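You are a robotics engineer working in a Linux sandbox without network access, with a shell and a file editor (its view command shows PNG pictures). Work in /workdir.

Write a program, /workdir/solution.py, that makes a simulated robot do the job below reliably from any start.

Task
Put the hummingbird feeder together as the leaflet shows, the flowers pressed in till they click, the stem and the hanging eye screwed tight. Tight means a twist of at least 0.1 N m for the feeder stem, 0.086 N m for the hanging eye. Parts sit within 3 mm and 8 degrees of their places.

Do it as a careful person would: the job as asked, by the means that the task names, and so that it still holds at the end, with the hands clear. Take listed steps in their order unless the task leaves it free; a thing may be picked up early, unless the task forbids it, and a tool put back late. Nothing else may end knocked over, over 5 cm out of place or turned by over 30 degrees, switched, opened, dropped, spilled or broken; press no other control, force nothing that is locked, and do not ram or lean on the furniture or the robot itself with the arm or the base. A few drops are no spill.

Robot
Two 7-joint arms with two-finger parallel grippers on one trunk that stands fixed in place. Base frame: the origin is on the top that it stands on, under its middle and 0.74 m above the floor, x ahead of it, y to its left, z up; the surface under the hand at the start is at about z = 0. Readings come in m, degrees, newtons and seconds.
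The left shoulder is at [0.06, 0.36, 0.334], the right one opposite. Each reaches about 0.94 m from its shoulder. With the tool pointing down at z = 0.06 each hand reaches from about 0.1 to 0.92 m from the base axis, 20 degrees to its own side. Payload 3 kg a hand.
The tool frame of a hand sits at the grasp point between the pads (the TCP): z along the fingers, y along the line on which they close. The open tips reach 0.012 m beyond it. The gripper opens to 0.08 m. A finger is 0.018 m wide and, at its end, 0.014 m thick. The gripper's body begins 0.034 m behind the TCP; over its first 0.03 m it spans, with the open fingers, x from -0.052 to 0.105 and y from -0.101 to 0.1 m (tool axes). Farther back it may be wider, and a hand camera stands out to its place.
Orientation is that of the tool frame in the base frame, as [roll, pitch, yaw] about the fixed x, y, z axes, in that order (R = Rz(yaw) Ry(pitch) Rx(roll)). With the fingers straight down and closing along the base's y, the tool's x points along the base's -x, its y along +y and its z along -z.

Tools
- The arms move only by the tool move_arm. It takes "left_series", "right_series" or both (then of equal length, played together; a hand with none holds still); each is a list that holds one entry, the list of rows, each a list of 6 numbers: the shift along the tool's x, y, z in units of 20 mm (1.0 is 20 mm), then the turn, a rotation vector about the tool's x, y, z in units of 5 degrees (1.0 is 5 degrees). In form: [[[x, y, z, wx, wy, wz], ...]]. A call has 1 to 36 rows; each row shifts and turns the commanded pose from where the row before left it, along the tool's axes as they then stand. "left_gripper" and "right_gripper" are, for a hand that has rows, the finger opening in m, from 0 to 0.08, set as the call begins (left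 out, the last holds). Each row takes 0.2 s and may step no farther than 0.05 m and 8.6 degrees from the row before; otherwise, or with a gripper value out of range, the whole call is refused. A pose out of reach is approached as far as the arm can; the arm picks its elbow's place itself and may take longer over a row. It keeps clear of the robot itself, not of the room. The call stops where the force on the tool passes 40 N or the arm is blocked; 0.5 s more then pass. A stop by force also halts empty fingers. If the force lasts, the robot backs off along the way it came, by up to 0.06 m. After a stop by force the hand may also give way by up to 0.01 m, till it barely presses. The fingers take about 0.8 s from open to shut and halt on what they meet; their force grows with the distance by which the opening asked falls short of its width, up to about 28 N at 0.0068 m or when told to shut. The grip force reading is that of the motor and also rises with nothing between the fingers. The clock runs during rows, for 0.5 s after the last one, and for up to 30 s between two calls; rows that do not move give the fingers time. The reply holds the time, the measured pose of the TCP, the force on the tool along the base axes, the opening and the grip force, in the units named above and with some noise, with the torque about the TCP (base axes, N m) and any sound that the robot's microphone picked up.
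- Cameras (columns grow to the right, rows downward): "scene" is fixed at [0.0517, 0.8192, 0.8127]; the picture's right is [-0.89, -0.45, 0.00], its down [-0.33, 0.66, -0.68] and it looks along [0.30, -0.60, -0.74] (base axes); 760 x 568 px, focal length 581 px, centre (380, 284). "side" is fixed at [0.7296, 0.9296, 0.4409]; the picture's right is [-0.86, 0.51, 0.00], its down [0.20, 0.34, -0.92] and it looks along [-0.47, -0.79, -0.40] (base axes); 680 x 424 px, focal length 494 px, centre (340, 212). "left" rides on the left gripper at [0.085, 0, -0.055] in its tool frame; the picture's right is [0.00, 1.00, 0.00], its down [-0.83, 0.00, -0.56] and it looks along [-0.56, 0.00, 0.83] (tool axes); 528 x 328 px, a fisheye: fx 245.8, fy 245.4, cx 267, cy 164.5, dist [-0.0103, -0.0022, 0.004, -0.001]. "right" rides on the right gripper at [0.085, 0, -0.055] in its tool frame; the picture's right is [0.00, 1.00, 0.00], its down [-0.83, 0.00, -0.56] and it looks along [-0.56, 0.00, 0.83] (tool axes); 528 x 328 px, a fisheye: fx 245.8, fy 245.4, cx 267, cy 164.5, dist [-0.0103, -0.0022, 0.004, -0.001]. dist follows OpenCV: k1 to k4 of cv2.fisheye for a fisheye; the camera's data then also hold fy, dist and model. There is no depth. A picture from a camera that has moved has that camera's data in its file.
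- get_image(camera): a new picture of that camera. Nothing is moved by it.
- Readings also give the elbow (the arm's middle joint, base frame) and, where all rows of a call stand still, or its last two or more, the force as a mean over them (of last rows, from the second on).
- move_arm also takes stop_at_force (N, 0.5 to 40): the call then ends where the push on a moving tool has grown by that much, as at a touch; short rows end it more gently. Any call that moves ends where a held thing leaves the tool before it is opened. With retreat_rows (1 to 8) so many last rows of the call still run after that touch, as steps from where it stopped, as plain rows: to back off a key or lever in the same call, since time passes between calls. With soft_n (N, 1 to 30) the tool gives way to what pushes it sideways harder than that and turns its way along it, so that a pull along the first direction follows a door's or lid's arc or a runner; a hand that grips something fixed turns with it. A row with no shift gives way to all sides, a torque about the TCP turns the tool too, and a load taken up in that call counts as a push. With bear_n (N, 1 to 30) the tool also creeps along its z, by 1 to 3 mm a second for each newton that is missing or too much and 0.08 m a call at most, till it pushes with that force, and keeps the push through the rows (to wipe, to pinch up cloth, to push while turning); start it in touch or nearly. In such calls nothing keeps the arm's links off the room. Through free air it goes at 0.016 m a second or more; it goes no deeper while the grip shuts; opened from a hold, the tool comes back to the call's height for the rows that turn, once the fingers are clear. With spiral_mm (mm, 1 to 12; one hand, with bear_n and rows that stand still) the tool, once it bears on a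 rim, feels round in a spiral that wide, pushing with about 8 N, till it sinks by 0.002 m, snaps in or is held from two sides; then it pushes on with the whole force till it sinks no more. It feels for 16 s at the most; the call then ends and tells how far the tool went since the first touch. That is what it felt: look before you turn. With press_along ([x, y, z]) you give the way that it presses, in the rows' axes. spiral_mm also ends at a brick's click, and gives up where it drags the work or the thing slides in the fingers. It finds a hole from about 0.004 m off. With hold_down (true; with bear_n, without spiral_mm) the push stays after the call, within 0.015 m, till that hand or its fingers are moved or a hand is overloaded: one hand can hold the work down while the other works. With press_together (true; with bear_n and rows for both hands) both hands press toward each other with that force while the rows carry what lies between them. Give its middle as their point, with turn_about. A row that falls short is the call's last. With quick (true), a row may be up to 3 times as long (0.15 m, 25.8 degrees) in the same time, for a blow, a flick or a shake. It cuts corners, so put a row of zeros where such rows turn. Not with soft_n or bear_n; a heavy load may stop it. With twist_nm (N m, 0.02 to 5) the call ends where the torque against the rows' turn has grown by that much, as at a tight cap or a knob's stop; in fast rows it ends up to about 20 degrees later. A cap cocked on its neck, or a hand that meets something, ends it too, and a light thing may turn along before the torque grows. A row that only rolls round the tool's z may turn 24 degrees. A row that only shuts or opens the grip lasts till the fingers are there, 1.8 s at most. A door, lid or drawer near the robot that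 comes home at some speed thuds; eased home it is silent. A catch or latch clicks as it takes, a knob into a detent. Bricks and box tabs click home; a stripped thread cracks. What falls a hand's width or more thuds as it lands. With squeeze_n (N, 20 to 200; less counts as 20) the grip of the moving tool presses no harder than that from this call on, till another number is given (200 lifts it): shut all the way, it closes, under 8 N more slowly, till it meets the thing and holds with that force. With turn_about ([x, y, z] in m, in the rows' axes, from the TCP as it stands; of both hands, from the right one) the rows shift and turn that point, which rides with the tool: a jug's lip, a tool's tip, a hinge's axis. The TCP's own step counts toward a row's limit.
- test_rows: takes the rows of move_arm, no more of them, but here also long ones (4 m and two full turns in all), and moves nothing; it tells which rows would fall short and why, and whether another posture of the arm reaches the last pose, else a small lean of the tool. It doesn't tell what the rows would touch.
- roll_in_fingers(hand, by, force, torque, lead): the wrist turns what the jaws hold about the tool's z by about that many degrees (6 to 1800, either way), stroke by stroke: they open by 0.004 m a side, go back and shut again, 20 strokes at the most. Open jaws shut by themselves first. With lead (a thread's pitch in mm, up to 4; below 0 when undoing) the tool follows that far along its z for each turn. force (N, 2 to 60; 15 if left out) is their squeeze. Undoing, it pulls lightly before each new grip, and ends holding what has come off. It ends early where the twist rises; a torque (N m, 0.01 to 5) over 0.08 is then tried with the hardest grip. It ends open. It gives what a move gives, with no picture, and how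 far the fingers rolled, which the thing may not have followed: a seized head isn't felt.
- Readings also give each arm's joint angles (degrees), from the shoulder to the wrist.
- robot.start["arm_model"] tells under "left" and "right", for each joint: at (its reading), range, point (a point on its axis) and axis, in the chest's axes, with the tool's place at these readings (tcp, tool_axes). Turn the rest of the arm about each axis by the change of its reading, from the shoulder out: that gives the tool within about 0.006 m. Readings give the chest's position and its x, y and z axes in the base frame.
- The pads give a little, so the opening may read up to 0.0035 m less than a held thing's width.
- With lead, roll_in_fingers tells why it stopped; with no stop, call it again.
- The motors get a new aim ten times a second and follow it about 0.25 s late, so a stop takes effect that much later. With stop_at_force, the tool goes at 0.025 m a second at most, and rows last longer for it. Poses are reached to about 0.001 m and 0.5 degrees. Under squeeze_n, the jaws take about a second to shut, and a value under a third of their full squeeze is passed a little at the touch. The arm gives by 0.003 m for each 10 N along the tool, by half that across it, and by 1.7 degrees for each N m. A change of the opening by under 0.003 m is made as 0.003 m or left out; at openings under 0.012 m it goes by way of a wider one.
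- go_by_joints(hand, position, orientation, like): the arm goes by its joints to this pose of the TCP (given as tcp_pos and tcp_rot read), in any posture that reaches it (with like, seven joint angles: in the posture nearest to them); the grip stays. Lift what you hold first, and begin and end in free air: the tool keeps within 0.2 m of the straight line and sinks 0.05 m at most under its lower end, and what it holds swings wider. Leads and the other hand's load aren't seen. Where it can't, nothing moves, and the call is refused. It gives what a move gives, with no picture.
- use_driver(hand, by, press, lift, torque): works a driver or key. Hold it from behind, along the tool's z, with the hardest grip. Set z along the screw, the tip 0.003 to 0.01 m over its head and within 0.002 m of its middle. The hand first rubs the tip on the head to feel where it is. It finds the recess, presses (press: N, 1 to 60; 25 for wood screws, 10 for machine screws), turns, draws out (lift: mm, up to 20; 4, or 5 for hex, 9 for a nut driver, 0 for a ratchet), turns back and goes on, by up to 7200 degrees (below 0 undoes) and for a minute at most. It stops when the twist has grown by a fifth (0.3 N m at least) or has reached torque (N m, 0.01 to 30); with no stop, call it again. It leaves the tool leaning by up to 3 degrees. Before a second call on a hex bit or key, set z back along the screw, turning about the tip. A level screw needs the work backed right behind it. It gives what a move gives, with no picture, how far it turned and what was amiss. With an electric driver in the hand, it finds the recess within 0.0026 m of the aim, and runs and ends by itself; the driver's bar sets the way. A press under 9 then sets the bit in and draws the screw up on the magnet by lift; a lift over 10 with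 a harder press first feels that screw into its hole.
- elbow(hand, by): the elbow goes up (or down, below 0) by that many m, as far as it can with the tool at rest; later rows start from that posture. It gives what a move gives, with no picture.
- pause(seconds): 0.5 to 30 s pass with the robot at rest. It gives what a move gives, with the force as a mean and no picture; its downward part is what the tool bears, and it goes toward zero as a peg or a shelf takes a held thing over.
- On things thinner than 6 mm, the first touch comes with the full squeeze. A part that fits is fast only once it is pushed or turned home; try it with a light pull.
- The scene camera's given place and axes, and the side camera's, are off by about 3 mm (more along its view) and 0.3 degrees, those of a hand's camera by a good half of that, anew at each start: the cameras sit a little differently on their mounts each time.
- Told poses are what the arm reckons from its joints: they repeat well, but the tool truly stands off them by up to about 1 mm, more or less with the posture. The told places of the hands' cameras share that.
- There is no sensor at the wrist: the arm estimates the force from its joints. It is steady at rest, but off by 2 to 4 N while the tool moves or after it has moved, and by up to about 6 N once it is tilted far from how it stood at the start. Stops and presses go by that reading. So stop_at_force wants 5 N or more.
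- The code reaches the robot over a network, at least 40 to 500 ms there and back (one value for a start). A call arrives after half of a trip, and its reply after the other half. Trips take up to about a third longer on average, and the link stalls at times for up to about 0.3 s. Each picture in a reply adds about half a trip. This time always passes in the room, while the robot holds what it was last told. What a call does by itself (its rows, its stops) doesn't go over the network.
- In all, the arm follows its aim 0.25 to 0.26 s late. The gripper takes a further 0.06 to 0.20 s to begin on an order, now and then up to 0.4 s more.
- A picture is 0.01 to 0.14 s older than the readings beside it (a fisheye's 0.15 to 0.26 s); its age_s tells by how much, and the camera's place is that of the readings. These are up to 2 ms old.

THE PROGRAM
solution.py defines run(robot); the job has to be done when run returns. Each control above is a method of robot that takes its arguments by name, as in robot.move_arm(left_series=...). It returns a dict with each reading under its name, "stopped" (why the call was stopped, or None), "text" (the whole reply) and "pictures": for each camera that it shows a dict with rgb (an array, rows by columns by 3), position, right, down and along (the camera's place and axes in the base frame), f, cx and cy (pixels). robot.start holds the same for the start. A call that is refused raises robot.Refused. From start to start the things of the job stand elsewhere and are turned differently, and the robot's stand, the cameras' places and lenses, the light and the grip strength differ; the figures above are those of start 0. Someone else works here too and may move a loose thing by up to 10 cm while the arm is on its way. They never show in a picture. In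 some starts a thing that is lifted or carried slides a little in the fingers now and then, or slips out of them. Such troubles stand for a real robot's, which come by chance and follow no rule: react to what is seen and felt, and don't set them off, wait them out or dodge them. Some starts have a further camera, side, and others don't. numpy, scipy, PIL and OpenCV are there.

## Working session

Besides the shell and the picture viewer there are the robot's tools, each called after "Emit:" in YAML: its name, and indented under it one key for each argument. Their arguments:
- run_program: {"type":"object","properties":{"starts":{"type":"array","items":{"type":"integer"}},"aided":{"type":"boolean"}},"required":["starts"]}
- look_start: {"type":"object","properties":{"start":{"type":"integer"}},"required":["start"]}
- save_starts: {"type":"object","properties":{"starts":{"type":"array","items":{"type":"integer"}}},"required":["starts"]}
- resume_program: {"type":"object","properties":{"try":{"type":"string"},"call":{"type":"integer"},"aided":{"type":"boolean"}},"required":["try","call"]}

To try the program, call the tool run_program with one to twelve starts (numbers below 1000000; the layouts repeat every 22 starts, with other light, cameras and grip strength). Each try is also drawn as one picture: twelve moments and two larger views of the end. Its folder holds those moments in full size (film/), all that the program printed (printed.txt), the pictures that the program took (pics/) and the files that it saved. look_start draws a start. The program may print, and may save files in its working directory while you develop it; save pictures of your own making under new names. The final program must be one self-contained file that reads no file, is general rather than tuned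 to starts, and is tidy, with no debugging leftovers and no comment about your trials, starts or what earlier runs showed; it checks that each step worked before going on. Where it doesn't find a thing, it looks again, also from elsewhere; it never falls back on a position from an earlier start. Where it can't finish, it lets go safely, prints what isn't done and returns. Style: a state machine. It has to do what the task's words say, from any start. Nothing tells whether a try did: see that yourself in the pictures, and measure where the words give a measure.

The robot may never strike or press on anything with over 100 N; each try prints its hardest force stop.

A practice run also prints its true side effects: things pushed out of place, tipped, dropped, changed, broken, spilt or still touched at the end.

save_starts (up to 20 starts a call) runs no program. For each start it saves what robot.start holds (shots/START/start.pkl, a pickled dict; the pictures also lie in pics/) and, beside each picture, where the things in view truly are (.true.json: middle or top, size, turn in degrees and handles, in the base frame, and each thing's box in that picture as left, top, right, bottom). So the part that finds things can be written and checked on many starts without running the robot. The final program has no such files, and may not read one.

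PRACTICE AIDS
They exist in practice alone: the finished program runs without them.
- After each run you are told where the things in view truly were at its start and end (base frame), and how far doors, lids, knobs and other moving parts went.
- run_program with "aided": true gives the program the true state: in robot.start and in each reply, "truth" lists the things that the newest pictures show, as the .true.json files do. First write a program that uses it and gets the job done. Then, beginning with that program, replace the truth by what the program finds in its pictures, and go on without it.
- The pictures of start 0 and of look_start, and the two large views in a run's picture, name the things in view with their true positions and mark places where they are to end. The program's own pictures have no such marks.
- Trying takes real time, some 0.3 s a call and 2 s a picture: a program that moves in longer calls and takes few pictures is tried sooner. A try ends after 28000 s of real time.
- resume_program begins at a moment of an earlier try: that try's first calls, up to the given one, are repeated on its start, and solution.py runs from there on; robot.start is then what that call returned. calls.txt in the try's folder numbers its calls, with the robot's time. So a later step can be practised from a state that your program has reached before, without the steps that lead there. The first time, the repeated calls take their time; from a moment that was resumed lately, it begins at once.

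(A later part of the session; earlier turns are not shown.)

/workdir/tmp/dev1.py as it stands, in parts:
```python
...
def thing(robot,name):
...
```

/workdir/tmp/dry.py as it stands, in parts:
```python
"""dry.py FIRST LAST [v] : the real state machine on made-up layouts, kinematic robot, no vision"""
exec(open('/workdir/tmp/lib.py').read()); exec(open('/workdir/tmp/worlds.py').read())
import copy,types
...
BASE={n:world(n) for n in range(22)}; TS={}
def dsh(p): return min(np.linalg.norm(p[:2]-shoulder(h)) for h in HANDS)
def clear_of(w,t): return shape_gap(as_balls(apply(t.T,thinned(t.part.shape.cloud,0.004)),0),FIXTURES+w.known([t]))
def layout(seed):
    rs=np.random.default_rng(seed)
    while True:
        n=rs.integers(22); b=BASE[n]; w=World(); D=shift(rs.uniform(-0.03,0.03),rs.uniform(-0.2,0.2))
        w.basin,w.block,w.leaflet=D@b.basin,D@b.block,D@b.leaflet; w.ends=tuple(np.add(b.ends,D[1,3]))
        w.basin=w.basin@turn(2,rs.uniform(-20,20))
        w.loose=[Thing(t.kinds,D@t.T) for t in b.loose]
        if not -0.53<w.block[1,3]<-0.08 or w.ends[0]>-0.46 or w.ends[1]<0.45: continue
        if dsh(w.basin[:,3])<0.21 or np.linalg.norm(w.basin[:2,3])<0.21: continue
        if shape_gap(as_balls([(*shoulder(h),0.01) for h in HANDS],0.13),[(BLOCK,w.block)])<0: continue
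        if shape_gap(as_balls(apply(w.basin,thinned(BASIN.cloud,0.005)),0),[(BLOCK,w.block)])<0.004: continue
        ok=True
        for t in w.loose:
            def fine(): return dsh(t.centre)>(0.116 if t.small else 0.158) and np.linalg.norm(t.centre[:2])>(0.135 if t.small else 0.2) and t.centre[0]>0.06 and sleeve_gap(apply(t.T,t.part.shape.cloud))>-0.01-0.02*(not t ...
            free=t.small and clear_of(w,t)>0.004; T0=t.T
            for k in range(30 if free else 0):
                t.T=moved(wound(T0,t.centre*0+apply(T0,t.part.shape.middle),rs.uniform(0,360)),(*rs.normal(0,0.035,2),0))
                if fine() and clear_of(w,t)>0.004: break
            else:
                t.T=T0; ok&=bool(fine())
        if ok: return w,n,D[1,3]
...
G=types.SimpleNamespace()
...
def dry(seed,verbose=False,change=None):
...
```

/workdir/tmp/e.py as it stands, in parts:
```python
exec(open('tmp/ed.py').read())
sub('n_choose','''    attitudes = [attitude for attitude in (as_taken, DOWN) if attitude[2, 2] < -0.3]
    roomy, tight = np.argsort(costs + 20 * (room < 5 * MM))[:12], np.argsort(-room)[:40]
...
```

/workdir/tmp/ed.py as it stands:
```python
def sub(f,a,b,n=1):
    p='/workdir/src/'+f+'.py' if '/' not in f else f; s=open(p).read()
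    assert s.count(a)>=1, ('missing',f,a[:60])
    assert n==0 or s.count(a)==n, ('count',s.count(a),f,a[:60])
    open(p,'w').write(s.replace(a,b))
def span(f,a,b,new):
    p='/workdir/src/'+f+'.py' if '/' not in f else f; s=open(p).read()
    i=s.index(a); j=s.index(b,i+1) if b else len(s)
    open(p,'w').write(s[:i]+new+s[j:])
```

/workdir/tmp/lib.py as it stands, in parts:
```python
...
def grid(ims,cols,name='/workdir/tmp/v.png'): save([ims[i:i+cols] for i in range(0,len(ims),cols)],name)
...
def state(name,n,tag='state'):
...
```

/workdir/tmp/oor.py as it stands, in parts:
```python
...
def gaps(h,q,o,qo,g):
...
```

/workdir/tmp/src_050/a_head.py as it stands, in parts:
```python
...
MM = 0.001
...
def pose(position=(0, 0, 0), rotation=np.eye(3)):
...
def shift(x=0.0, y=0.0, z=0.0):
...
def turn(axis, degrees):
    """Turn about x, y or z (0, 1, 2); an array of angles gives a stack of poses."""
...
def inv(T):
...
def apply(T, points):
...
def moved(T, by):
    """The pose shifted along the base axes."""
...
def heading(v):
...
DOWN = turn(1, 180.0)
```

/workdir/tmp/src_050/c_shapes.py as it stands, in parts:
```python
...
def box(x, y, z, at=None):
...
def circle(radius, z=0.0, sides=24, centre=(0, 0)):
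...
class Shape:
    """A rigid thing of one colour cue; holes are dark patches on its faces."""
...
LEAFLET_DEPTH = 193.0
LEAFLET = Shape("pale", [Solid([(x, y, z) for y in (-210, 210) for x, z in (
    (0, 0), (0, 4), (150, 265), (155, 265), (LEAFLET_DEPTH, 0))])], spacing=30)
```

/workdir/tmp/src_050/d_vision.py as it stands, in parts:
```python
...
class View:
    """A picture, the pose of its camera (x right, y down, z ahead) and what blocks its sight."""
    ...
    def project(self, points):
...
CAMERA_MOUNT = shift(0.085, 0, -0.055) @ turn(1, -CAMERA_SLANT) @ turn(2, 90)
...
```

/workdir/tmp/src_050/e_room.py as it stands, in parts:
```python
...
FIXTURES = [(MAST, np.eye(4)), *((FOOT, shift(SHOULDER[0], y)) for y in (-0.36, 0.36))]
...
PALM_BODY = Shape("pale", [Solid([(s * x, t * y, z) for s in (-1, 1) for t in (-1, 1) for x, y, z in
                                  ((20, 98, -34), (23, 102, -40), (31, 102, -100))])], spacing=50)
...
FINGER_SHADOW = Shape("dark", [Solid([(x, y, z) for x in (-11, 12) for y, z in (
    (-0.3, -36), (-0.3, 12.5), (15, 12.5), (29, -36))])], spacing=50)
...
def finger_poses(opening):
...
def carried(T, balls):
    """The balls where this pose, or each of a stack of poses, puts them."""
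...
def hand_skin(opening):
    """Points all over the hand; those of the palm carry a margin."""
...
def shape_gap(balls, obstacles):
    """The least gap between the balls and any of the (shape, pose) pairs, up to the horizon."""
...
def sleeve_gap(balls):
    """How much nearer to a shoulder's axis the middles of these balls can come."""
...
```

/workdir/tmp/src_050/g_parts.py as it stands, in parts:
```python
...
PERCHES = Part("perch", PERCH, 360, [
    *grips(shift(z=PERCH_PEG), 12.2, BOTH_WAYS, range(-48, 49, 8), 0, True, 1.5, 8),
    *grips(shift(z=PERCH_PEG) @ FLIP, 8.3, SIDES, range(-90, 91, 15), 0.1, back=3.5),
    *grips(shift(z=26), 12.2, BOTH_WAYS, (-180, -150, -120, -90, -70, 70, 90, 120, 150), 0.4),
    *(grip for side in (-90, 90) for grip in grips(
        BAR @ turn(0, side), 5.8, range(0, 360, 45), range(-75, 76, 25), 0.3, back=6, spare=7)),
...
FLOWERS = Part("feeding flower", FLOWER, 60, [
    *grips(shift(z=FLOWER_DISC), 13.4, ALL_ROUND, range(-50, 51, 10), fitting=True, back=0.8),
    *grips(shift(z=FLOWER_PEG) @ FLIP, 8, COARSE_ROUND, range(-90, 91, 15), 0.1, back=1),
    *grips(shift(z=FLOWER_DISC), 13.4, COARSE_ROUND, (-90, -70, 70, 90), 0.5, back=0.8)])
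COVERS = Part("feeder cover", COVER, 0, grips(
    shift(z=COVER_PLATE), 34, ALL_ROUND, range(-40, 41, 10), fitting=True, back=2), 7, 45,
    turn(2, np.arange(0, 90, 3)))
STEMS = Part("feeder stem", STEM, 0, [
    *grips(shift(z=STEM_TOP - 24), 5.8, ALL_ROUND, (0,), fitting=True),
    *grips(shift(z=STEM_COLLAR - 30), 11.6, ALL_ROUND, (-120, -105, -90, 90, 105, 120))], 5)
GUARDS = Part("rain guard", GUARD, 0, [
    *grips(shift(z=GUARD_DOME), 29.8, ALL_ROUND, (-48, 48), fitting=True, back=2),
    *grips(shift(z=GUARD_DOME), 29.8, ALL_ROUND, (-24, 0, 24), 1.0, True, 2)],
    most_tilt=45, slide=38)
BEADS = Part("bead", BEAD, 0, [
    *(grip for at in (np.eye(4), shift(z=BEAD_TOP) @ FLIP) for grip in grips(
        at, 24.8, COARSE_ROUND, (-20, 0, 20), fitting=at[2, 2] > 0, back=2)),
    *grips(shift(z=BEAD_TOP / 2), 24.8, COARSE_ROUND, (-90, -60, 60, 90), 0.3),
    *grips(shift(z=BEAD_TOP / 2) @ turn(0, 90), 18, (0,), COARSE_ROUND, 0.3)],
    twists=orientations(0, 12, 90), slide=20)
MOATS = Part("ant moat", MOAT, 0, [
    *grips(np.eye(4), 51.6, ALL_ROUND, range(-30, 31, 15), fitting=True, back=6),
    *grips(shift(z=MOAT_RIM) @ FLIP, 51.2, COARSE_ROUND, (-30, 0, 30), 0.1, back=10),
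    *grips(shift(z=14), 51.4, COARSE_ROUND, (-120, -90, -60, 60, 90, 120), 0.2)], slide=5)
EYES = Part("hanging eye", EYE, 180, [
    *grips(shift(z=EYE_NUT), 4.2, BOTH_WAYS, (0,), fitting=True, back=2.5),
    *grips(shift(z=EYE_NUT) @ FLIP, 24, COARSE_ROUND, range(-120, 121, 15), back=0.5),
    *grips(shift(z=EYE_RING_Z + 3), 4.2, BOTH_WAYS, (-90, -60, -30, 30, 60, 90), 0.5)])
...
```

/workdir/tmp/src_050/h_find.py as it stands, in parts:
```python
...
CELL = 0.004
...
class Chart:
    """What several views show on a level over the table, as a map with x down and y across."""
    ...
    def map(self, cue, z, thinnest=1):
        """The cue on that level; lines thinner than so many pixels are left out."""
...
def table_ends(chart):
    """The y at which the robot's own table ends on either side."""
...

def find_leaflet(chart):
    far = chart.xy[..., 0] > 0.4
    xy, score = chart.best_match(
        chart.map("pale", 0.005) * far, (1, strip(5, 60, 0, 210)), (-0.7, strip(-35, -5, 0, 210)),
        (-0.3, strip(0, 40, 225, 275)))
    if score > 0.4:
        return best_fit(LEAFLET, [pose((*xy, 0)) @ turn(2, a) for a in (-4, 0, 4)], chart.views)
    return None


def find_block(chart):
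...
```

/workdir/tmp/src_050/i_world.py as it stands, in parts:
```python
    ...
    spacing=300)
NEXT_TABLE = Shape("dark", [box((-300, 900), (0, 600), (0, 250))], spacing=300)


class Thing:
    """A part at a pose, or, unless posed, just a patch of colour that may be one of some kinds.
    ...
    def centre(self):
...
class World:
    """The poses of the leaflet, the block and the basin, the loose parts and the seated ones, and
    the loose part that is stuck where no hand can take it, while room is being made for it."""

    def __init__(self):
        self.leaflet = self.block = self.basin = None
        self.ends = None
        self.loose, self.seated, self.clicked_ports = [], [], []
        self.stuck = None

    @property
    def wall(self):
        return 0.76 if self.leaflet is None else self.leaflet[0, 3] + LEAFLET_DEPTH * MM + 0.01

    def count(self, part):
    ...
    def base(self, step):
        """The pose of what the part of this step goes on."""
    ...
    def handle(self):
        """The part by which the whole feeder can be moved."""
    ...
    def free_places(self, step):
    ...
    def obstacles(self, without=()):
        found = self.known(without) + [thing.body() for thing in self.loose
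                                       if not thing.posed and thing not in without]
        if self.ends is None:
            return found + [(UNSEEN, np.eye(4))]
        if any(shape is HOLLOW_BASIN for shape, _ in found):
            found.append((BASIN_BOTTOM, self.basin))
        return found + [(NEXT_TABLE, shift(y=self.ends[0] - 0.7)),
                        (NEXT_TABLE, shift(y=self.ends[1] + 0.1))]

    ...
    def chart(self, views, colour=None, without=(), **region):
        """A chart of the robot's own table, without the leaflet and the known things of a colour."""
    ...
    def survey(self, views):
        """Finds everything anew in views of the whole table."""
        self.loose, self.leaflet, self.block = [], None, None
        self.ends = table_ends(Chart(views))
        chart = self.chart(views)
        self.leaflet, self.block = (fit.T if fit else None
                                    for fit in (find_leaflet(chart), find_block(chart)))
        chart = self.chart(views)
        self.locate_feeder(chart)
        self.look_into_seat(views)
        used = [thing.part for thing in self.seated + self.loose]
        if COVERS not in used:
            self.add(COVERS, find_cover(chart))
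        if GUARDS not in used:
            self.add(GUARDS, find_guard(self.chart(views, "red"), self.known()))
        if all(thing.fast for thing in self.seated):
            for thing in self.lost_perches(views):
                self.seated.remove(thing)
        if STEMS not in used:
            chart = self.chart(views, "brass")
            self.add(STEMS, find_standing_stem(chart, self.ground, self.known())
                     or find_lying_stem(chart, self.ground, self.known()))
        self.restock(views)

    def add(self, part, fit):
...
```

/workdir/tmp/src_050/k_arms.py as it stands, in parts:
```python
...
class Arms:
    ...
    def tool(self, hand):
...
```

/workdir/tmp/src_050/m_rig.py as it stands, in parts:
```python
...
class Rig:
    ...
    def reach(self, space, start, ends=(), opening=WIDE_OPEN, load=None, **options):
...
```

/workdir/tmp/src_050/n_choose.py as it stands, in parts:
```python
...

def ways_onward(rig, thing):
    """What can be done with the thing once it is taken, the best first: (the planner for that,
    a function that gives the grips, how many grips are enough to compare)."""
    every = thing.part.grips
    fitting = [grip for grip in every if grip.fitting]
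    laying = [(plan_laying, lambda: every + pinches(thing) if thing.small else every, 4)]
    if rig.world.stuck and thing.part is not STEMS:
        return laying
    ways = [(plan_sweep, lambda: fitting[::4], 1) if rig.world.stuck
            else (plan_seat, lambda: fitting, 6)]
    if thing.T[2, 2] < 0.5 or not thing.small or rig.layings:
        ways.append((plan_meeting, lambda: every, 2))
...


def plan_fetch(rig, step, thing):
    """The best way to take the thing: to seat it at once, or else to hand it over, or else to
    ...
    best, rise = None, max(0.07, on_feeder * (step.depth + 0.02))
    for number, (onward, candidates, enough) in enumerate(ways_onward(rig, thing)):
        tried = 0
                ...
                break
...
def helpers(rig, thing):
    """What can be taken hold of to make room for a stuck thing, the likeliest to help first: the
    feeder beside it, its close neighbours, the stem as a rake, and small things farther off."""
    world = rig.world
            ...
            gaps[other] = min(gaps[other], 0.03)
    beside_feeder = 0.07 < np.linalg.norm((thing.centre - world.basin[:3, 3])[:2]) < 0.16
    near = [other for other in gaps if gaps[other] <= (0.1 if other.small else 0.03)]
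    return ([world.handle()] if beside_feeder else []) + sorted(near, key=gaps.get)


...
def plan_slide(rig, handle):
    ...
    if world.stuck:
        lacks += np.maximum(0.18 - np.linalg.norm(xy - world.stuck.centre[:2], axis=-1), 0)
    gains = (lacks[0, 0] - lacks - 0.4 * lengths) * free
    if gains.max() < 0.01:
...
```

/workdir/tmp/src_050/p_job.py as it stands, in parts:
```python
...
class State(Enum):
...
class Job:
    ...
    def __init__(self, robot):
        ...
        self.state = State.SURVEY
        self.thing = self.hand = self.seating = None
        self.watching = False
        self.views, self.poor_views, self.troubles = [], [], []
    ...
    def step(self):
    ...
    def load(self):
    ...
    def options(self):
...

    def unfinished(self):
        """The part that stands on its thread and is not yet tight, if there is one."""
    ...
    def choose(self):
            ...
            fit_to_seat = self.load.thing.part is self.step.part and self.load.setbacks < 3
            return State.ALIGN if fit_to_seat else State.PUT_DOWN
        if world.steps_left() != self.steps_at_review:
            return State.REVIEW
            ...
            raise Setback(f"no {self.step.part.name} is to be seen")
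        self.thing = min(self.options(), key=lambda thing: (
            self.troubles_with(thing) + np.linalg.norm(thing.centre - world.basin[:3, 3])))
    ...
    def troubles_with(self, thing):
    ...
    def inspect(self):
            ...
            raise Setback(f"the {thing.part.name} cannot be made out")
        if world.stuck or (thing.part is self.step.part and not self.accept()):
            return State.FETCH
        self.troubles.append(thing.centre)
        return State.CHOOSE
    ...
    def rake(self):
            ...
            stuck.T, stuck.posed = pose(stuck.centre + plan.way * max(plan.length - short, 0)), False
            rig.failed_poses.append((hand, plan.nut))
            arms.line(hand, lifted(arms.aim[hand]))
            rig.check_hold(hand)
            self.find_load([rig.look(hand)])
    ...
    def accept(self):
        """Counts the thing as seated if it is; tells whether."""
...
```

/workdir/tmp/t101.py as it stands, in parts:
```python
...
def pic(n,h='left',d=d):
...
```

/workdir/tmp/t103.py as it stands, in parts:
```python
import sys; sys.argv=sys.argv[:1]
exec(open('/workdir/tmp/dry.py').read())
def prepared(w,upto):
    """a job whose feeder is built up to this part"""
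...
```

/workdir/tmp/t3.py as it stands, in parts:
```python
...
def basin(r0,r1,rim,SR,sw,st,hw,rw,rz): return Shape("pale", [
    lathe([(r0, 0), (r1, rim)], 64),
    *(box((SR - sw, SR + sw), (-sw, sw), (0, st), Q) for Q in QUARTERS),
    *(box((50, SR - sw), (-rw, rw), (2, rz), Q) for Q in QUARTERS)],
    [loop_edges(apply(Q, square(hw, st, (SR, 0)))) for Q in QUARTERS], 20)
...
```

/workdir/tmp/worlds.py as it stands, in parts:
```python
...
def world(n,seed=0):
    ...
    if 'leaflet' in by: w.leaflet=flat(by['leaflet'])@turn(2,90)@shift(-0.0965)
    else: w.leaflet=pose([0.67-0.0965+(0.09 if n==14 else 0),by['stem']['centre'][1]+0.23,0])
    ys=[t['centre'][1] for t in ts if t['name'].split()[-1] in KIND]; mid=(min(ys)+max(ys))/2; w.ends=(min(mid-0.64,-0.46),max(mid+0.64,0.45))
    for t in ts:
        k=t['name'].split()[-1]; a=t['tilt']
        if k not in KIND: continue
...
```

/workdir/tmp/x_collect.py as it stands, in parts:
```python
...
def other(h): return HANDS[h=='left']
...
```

View /workdir/tmp/v.png

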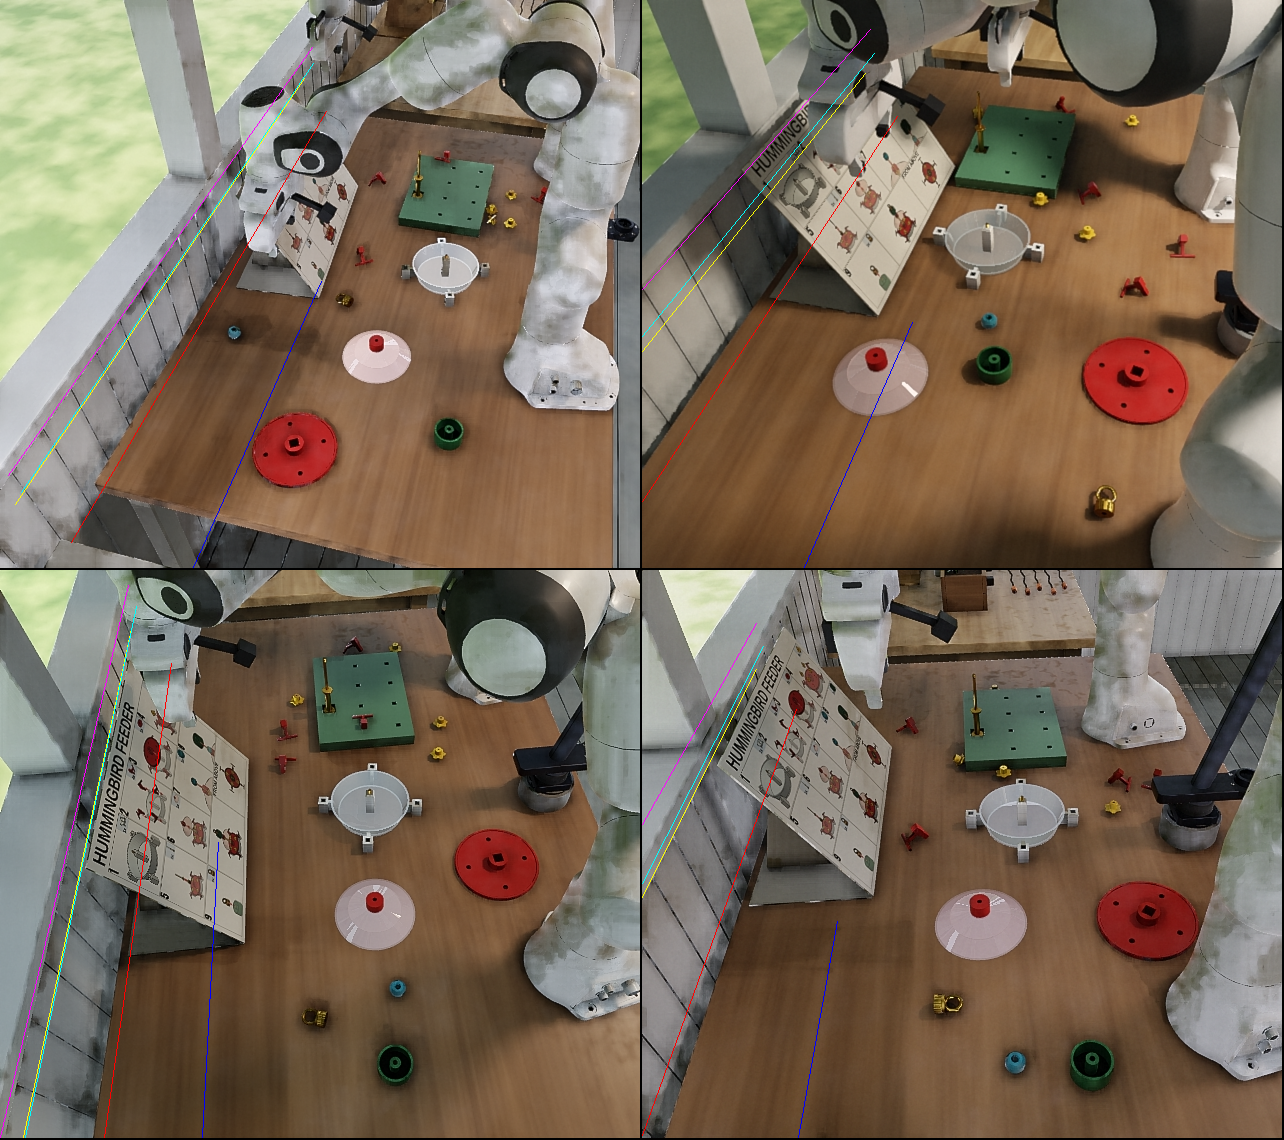

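```bash
cd /workdir; export OMP_NUM_THREADS=1 OPENBLAS_NUM_THREADS=1; cat > tmp/t105.py <<'E'
"""t105.py FIRST LAST: parts moved by 4..10 cm just before their turn; can the machine go on?"""
import sys; A=sys.argv[1:]
exec(open('/workdir/tmp/t103.py').read())
import contextlib
def case(seed):
    rs=np.random.default_rng(seed); n=seed%22
    while True:
        b=BASE[n]; w=World(); w.basin,w.block,w.leaflet,w.ends=b.basin,b.block,b.leaflet,b.ends; w.loose=[Thing(t.kinds,t.T) for t in b.loose]
        part=[PERCHES,COVERS,FLOWERS,GUARDS,BEADS,MOATS,EYES,BEADS,MOATS,EYES][rs.integers(10)]
        j=prepared(w,part); o=j.options()
        if not o: continue
        t=o[rs.integers(len(o))]
        if apply(t.T,part.shape.corners)[:,2].min()>0.003: continue
        a=rs.uniform(0,360); d=rs.uniform(0.05,0.1)
        t.T=moved(t.T,turn(2,a)[:3,0]*d); p=apply(t.T,part.shape.cloud)
        if p[:,0].max()>w.leaflet[0,3]+0.205 or p[:,0].min()<w.leaflet[0,3]-0.62 or p[:,1].min()<w.ends[0] or p[:,1].max()>w.ends[1]: continue
        if clear_of(w,t)<0.005 or sleeve_gap(p)<0: continue
        for u in o:
            if u is not t:
                w.loose.remove(u); st=j.step; w.seated.append(Thing((part,),w.base(st)@w.free_places(st)[0]))
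        return j,t,n
def go(j,t,verbose=False):
    part=t.part; G.verbose=verbose; G.snaps=[]
    real=World.steps_left
    j.state=State.CHOOSE; w=j.world
    while j.state is not State.DONE and j.step.part is part and j.effort<45:
        j.effort+=1
        try: j.state=getattr(j,j.state.name.lower())()
        except (Setback,ValueError,IndexError) as e:
            again=isinstance(e,NoWay) and str(e)!=j.setback; j.setback=str(e)
            if not again: j.state=State.RECOVER
        if j.state is State.ALIGN: return True
        if G.count.get('recover',0)>3: break
    return False
if A:
  for seed in range(int(A[0]),int(A[1])+1):
    j,t,n=case(seed); c=t.centre.copy(); c0=time.process_time(); w=j.world
    p=plan_fetch(j.rig,j.step,t)
    if p and p.onward in (plan_seat,plan_meeting): print(seed,'easy',flush=True); continue
    ok=go(j,t)
    print(seed,'L%d'%n,t.part.name,(c[:2]*1000).astype(int).tolist(),'dsh %d wall %d'%(dsh(c)*1000,(w.leaflet[0,3]+0.193-c[0])*1000),'OK' if ok else 'FAIL',{k:v for k,v in G.count.items() if k in('make_room','rake','slide_feeder','put_down','recover')},set(G.notes),'cpu %.0f'%(time.process_time()-c0),flush=True)
E
(timeout 570 python tmp/t105.py 0 399 > tmp/mv_a.txt 2>&1 &) ; timeout 570 python tmp/t105.py 400 799 > tmp/mv_b.txt 2>&1; cat tmp/mv_a.txt tmp/mv_b.txt | grep -c easy;  cat tmp/mv_a.txt tmp/mv_b.txt | grep -c OK; cat tmp/mv_a.txt tmp/mv_b.txt | grep -v "easy\|OK" | cut -c1-200
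```

```text
396
45
50 L6 bead [727, 352] dsh 667 wall 25 FAIL {'make_room': 4, 'recover': 4} {'make_room:there is no room to take the bead'} cpu 9
71 L5 hanging eye [160, 415] dsh 114 wall 596 FAIL {'make_room': 4, 'recover': 4} {'make_room:there is no room to take the hanging eye'} cpu 8
93 L5 hanging eye [143, 457] dsh 127 wall 613 FAIL {'make_room': 4, 'recover': 4} {'make_room:there is no room to take the hanging eye'} cpu 7
115 L5 bead [534, 134] dsh 525 wall 222 FAIL {'make_room': 4, 'recover': 4} {'make_room:there is no room to take the bead'} cpu 12
204 L6 bead [719, 344] dsh 659 wall 33 FAIL {'make_room': 4, 'recover': 4} {'make_room:there is no room to take the bead'} cpu 9
402 L6 bead [731, 373] dsh 671 wall 22 FAIL {'make_room': 4, 'recover': 4} {'make_room:there is no room to take the bead'} cpu 8
534 L6 bead [735, 388] dsh 675 wall 18 FAIL {'make_room': 4, 'recover': 4} {'make_room:there is no room to take the bead'} cpu 8
```

```bash
cd /workdir; export OMP_NUM_THREADS=1 OPENBLAS_NUM_THREADS=1; cp -r src tmp/src_051; cat > tmp/t106.py <<'E'
exec(open('/workdir/tmp/t103.py').read())
w=world(6); print(w.leaflet[:3,3],heading(w.leaflet[:,0]))
skin=hand_skin(0.034)
for c in ((746,382),(727,352),(719,344),(731,373),(735,388),(750,330),(700,320),(755,420)):
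    c=np.array([*c,9])*MM; res=[]
    for yaw,pitch,roll in product(range(0,360,10),range(-55,31,5),range(-24,25,8)):
        T=pose(c)@turn(2,yaw)@turn(1,pitch)@turn(0,roll)@DOWN
        low=(apply(T,skin[:,:3])[:,2]-skin[:,3])
        fin=low[skin[:,3]==0].min(); back=max(0,(0.001-fin)/-T[2,2])
        if back>0.009: continue
        T=T@shift(z=-back); B=carried(T,skin)
        if (B[:,2]-B[:,3]).min()<0.0009 or shape_gap(B,[(LEAFLET,w.leaflet)])<0.001: continue
        x=B[:,0]+B[:,3]; k=np.argmax(x)
        res.append((round(x.max()*1000),round(B[k,2]*1000),yaw,pitch,roll,round(back*1000)))
    res.sort(); print(c,res[:3],[r for r in res if r[4]==0][:2])
E
python tmp/t106.py; cat > tmp/t107.py <<'E'
__name__='x'
exec(open('/workdir/tmp/t101.py').read())
# horizontal lines of the rail: scene camera against a hand camera
im=[]
for n in (841,881,891):
    v=pic(n); I=cv2.resize(v.rgb.astype(np.uint8),None,fx=2,fy=2)
    for x,z,col in ((0.78,0,(255,0,0)),(0.83,0.05,(0,0,255)),(0.83,0.1,(255,255,0)),(0.83,0.15,(0,255,255)),(0.80,0.2,(255,0,255))):
        P=np.array([(x,y,z) for y in np.arange(0.2,0.9,0.02)]); 
        for p in v.project(P): cv2.circle(I,tuple((p*2).astype(int)),1,col,-1)
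    im.append(I[330:])
grid(im,1)
E
python tmp/t107.py
```

```text
[0.56 0.07 0.  ] 3.0000000000000044
[0.75 0.38 0.01] [(801, 62, 330, -25, 0, 7), (804, 63, 10, 0, -8, 8), (804, 116, 20, -5, 0, 5)] [(801, 62, 330, -25, 0, 7), (804, 116, 20, -5, 0, 5)]
[0.73 0.35 0.01] [(806, 62, 130, 30, 0, 8), (816, 62, 120, 30, 0, 8), (817, 71, 230, 0, 8, 8)] [(806, 62, 130, 30, 0, 8), (816, 62, 120, 30, 0, 8)]
[0.72 0.34 0.01] [(808, 62, 120, 30, 0, 8), (809, 71, 230, 0, 8, 8), (811, 62, 120, 25, 0, 7)] [(808, 62, 120, 30, 0, 8), (811, 62, 120, 25, 0, 7)]
[0.73 0.37 0.01] [(793, 130, 20, 0, -8, 8), (798, 113, 140, 30, 0, 8), (800, 62, 320, -25, 0, 7)] [(798, 113, 140, 30, 0, 8), (800, 62, 320, -25, 0, 7)]
[0.73 0.39 0.01] [(774, 62, 340, -25, 0, 7), (778, 61, 340, -20, 0, 7), (790, 62, 330, -25, 0, 7)] [(774, 62, 340, -25, 0, 7), (778, 61, 340, -20, 0, 7)]
[0.75 0.33 0.01] [(816, 91, 10, 5, 0, 5), (824, 154, 10, 10, 0, 5), (836, 148, 10, 15, 0, 6)] [(816, 91, 10, 5, 0, 5), (824, 154, 10, 10, 0, 5)]
[0.7  0.32 0.01] [(799, 62, 290, -25, 0, 7), (804, 62, 280, -25, 0, 7), (805, 62, 270, -25, 0, 7)] [(799, 62, 290, -25, 0, 7), (804, 62, 280, -25, 0, 7)]
[0.76 0.42 0.01] [(785, 78, 0, -25, 0, 7), (788, 78, 10, -25, 0, 7), (788, 78, 350, -25, 0, 7)] [(785, 78, 0, -25, 0, 7), (788, 78, 10, -25, 0, 7)]
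```

View /workdir/tmp/v.png

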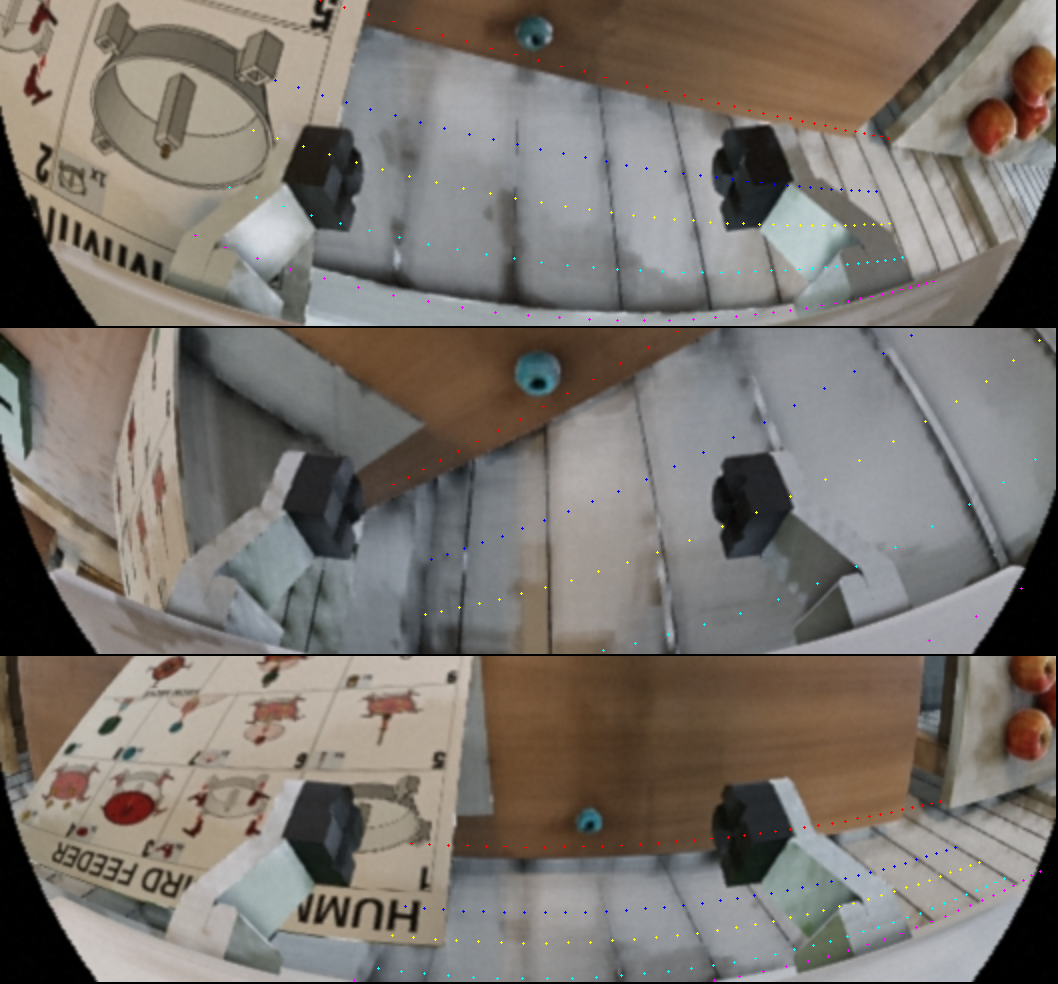

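```bash
cd /workdir; export OMP_NUM_THREADS=1 OPENBLAS_NUM_THREADS=1; cat > tmp/t108.py <<'E'
exec(open('/workdir/tmp/lib.py').read())
import os
def survey_views(d):
    fs=sorted((f for f in glob.glob(d+'/pics/*.json') if ('left' in f or 'right' in f) and 'true' not in f and not os.path.basename(f).startswith('000')),key=lambda f:int(os.path.basename(f).split('_')[0]))[:7]; V=[]
    for f in fs:
        j=json.load(open(f)); p=dict(j,rgb=np.array(Image.open(f[:-5]+'.png').convert('RGB')))
        T=pose(j['position'],np.array([j['right'],j['down'],j['along']]).T); tool=T@inv(CAMERA_MOUNT)
        V.append(View(p,T,[(PALM_BODY,tool),*FIXTURES,*((FINGER_SHADOW,tool@F) for F in finger_poses(0.08))]))
    return V
if __name__=='__main__':
  ims=[]
  for d in sorted(glob.glob('/workdir/runs/05[01]_start*')):
    V=survey_views(d); w=World(); w.ends=table_ends(Chart(V)); w.leaflet=find_leaflet(w.chart(V)).T; ch=w.chart(V)
    back=w.leaflet[0,3]+0.193; wood=ch.map('wood',0); xs=ch.xy[:,0,0]
    ok=(np.abs(ch.xy[0,:,1]-w.leaflet[1,3])>0.26)&ch.valid[40]
    prof=np.percentile(wood[:,ok],75,axis=1)
    print(d[-3:],int(d[-3:])%22,'back %.3f'%back,'edge %.3f'%xs[(xs>0.6)&(prof<0.5)][:1].sum(),np.round(prof[(xs>back-0.02)][:22:2],1))
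    ims.append((np.dstack([wood[150:]]*3)*255).astype(np.uint8)[::-1,::-1])
  grid(ims,2)
E
python tmp/t108.py
```

```text
430 12 back 0.758 edge 0.792 [0.9 0.9 0.9 0.9 0.9 0.9 0.9 0.  0.  0.  0. ]
431 13 back 0.777 edge 0.796 [0.9 0.9 0.9 0.9 0.8 0.  0.  0.  0.  0. ]
432 14 back 0.773 edge 0.792 [0.9 0.9 0.9 0.9 0.7 0.  0.  0.  0.  0.  0. ]
433 15 back 0.760 edge 0.792 [0.9 0.9 0.9 0.9 0.9 0.9 0.8 0.  0.  0.  0. ]
434 16 back 0.759 edge 0.792 [0.9 0.9 0.9 0.9 0.9 0.9 0.8 0.  0.  0.  0. ]
435 17 back 0.752 edge 0.792 [0.9 0.9 0.9 0.9 0.9 0.9 0.9 0.9 0.  0.  0. ]
436 18 back 0.765 edge 0.796 [0.9 0.9 0.9 0.9 0.9 0.9 0.3 0.  0.  0.  0. ]
437 19 back 0.771 edge 0.796 [0.9 0.9 0.9 0.9 0.9 0.7 0.  0.  0.  0.  0. ]
438 20 back 0.756 edge 0.792 [0.9 0.9 0.9 0.9 0.9 0.9 0.6 0.  0.  0.  0. ]
439 21 back 0.769 edge 0.788 [0.9 0.9 0.9 0.9 0.6 0.  0.  0.  0.  0.  0. ]
440 0 back 0.729 edge 0.792 [0.9 0.9 0.9 0.9 0.9 0.9 0.9 0.9 0.9 0.9 0.5]
452 12 back 0.754 edge 0.792 [0.9 0.9 0.9 0.9 0.9 0.9 0.9 0.2 0.  0.  0. ]
441 1 back 0.767 edge 0.792 [0.9 0.9 0.9 0.9 0.9 0.9 0.  0.  0.  0.  0. ]
442 2 back 0.778 edge 0.792 [0.9 0.9 0.9 0.9 0.4 0.  0.  0.  0.  0. ]
443 3 back 0.770 edge 0.788 [0.9 0.9 0.9 0.9 0.9 0.  0.  0.  0.  0.  0. ]
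444 4 back 0.772 edge 0.792 [0.9 0.9 0.9 0.9 0.9 0.  0.  0.  0.  0.  0. ]
445 5 back 0.760 edge 0.796 [0.9 0.9 0.9 0.9 0.9 0.9 0.6 0.  0.  0.  0. ]
446 6 back 0.755 edge 0.792 [0.9 0.9 0.9 0.9 0.9 0.9 0.9 0.3 0.  0.  0. ]
447 7 back 0.771 edge 0.792 [0.9 0.9 0.9 0.9 0.9 0.  0.  0.  0.  0.  0. ]
448 8 back 0.732 edge 0.744 [0.9 0.9 0.9 0.9 0.2 0.  0.  0.  0.  0.  0. ]
449 9 back 0.753 edge 0.792 [0.9 0.9 0.9 0.9 0.9 0.9 0.9 0.3 0.  0.  0. ]
450 10 back 0.765 edge 0.792 [0.9 0.9 0.9 0.9 0.9 0.6 0.  0.  0.  0.  0. ]
451 11 back 0.766 edge 0.792 [0.9 0.9 0.9 0.9 0.9 0.9 0.  0.  0.  0.  0. ]
453 13 back 0.776 edge 0.796 [0.9 0.9 0.9 0.9 0.6 0.  0.  0.  0.  0. ]
```

View /workdir/tmp/v.png

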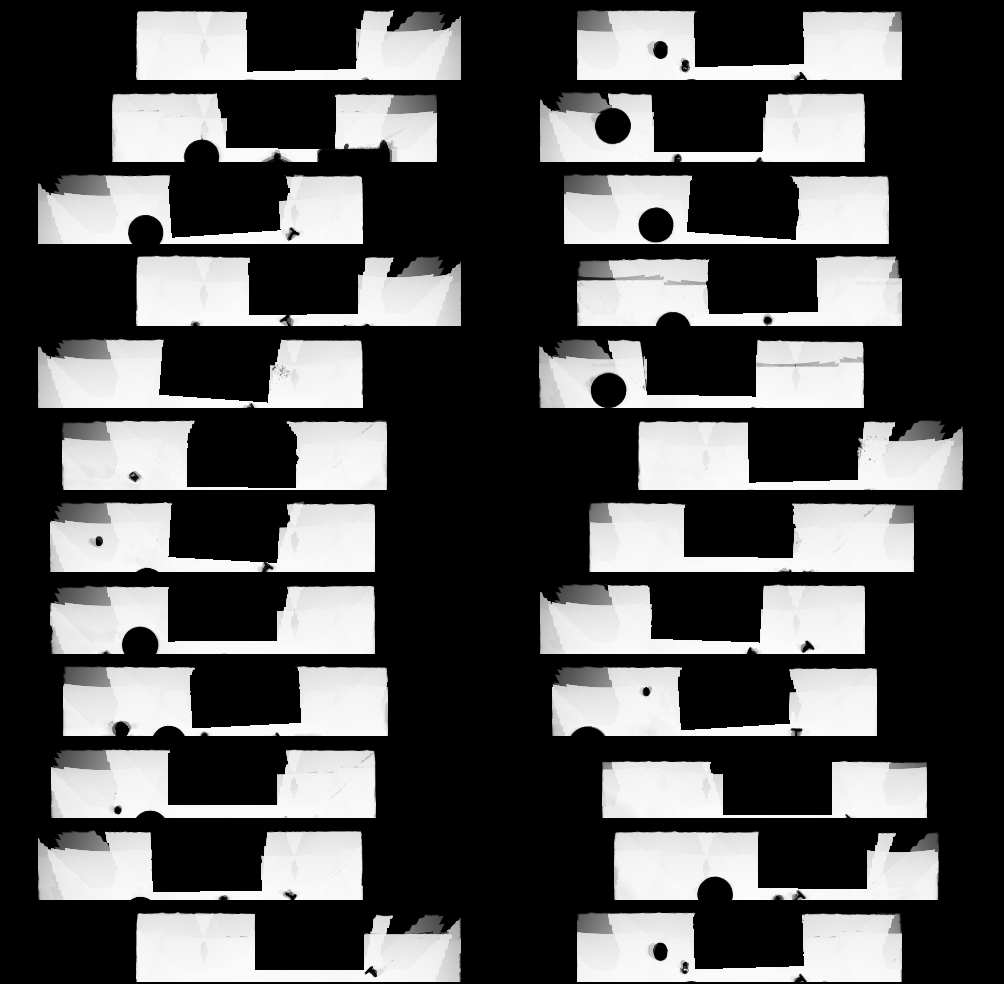

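```bash
cd /workdir; export OMP_NUM_THREADS=1 OPENBLAS_NUM_THREADS=1
python - <<'E'
exec(open('tmp/ed.py').read())
sub('h_find','''def find_leaflet(chart):''','''def far_edge(chart):
    """The x up to which the table is seen to reach."""
    xs, wood = chart.xy[:, 0, 0], chart.map("wood", 0)[:, chart.valid[0]]
    return xs[(xs > 0.6) & (np.percentile(wood, 80, axis=1) < 0.5)].min(initial=xs[-1]) - CELL / 2


def find_leaflet(chart):''')
sub('i_world','''NEXT_TABLE = Shape("dark", [box((-300, 900), (0, 600), (0, 250))], spacing=300)
''','''NEXT_TABLE = Shape("dark", [box((-300, 900), (0, 600), (0, 250))], spacing=300)
RAIL = Shape("dark", [box((0, 200), (-1200, 1200), (170, 1200))], spacing=600)
''')
sub('i_world','''    """The poses of the leaflet, the block and the basin, the loose parts and the seated ones, and
    the loose part that is stuck where no hand can take it, while room is being made for it."""
''','''    """The table's bounds, the poses of the leaflet, the block and the basin, the loose parts and
    the seated ones, and the loose part that is stuck where no hand can take it, while room is
    being made for it."""
''')
sub('i_world','''        self.ends = None
''','''        self.ends, self.edge = None, 0.73
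''')
sub('i_world','''        return 0.76 if self.leaflet is None else self.leaflet[0, 3] + LEAFLET_DEPTH * MM + 0.01
''','''        """The porch's wall stands a little behind the table; its rail juts out over the gap."""
        return self.edge + 0.03
''')
sub('i_world','''                        (NEXT_TABLE, shift(y=self.ends[1] + 0.1))]''','''                        (NEXT_TABLE, shift(y=self.ends[1] + 0.1)), (RAIL, shift(self.edge))]''')
sub('i_world','''                                    for fit in (find_leaflet(chart), find_block(chart)))
''','''                                    for fit in (find_leaflet(chart), find_block(chart)))
        self.edge = far_edge(chart)
        if self.leaflet is not None:
            behind = self.leaflet[0, 3] + LEAFLET_DEPTH * MM
            self.edge = np.clip(self.edge, behind, behind + 0.07)
''')
sub('n_choose','''def ways_onward(rig, thing):''','''def ways_onward(rig, step, thing):''')
sub('n_choose','''    if rig.world.stuck and thing.part is not STEMS:
''','''    if thing.part is not (STEMS if rig.world.stuck else step.part):
''')
sub('n_choose','ways_onward(rig, thing))','ways_onward(rig, step, thing))')
sub('n_choose','''    """What can be taken hold of to make room for a stuck thing, the likeliest to help first: the
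    feeder beside it, its close neighbours, the stem as a rake, and small things farther off."""''','''    """What can be taken hold of to make room for a stuck thing, the likeliest to help first: the
    feeder beside it, its close neighbours, the stem as a rake, and what is farther off."""''')
sub('n_choose','''    beside_feeder = 0.07 < np.linalg.norm((thing.centre - world.basin[:3, 3])[:2]) < 0.16
    near = [other for other in gaps if gaps[other] <= (0.1 if other.small else 0.03)]
    return ([world.handle()] if beside_feeder else []) + sorted(near, key=gaps.get)
''','''    near = sorted((other for other in gaps if gaps[other] <= (0.1 if other.small else 0.03)),
                  key=gaps.get)
    apart = np.linalg.norm((thing.centre - world.basin[:3, 3])[:2])
    feeder = [world.handle()] if 0.07 < apart < 0.23 else []
    return feeder + near if apart < 0.16 else near + feeder
''')
sub('n_choose','''        lacks += np.maximum(0.18 - np.linalg.norm(xy - world.stuck.centre[:2], axis=-1), 0)
''','''        apart = np.linalg.norm(xy - world.stuck.centre[:2], axis=-1)
        lacks += np.maximum(max(0.18, apart[0, 0] + 0.04) - apart, 0)
''')
sub('p_job','''        self.thing = self.hand = self.seating = None
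''','''        self.thing = self.hand = self.seating = self.raked = None
''')
sub('p_job','''    def unfinished(self):''','''    def cornered(self):
        """The later parts that have to come out from beside a shoulder before the stem, which is
        the only rake, is screwed in. One that was raked counts till it has been seen again."""
        return [thing for thing in self.world.loose
                if self.step.part is STEMS and thing.small and self.troubles_with(thing) < 7
                and (sleeve_gap(thing.centre[None]) < 0.05 or thing is self.raked and not thing.posed)]

    def unfinished(self):''')
sub('p_job','''            return State.ALIGN if fit_to_seat else State.PUT_DOWN
''','''            return State.ALIGN if fit_to_seat and not self.cornered() else State.PUT_DOWN
''')
sub('p_job','''        self.thing = min(self.options(), key=lambda thing: (''','''        self.thing = min(self.cornered() or self.options(), key=lambda thing: (''')
sub('p_job','''        if world.stuck or (thing.part is self.step.part and not self.accept()):
            return State.FETCH
''','''        due = thing.part is self.step.part and not self.cornered()
        if world.stuck or thing in self.cornered() or (due and not self.accept()):
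            return State.FETCH
''')
sub('p_job','''            rig.failed_poses.append((hand, plan.nut))
''','''            rig.failed_poses.append((hand, plan.nut))
            self.raked = stuck
''')
s=open('tmp/worlds.py').read()
s=s.replace("0.67-0.0965+(0.09 if n==14 else 0)","0.67-0.0965").replace("    for t in ts:\n        k=","    w.edge=0.74 if n==8 else 0.79\n    for t in ts:\n        k=")
open('tmp/worlds.py','w').write(s)
s=open('tmp/dry.py').read()
s=s.replace("w.ends=tuple(np.add(b.ends,D[1,3]))","w.ends=tuple(np.add(b.ends,D[1,3])); w.edge=b.edge+D[0,3]")
open('tmp/dry.py','w').write(s)
s=open('tmp/t105.py').read()
s=s.replace("w.loose=[Thing(t.kinds,t.T)","w.edge=b.edge; w.loose=[Thing(t.kinds,t.T)").replace("for seed in range(int(A[0]),int(A[1])+1):","for seed in (range(int(A[0]),int(A[1])+1) if len(A)==2 else map(int,A)):")
open('tmp/t105.py','w').write(s)
E
awk 'length>102' src/*.py
(timeout 500 python tmp/t105.py 50 115 204 402 534 > tmp/mv_a.txt 2>&1 &); for s in 20 28; do timeout 280 python tmp/dry.py $s $s; done; cat tmp/mv_a.txt
```

```text
                and (sleeve_gap(thing.centre[None]) < 0.05 or thing is self.raked and not thing.posed)]
20 L6 dy-0.03 OK cpu 71 {'put_down': 2} {}
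28 L14 dy+0.11 OK cpu 86 {'make_room': 1, 'rake': 1, 'put_down': 2} {}
50 L6 bead [727, 352] dsh 667 wall 25 OK {'put_down': 1} set() cpu 5
115 L5 bead [534, 134] dsh 525 wall 222 OK {'make_room': 2, 'slide_feeder': 1} set() cpu 8
204 L6 bead [719, 344] dsh 659 wall 33 OK {'put_down': 1} set() cpu 5
402 L6 bead [731, 373] dsh 671 wall 22 OK {'put_down': 1} set() cpu 5
534 easy
```

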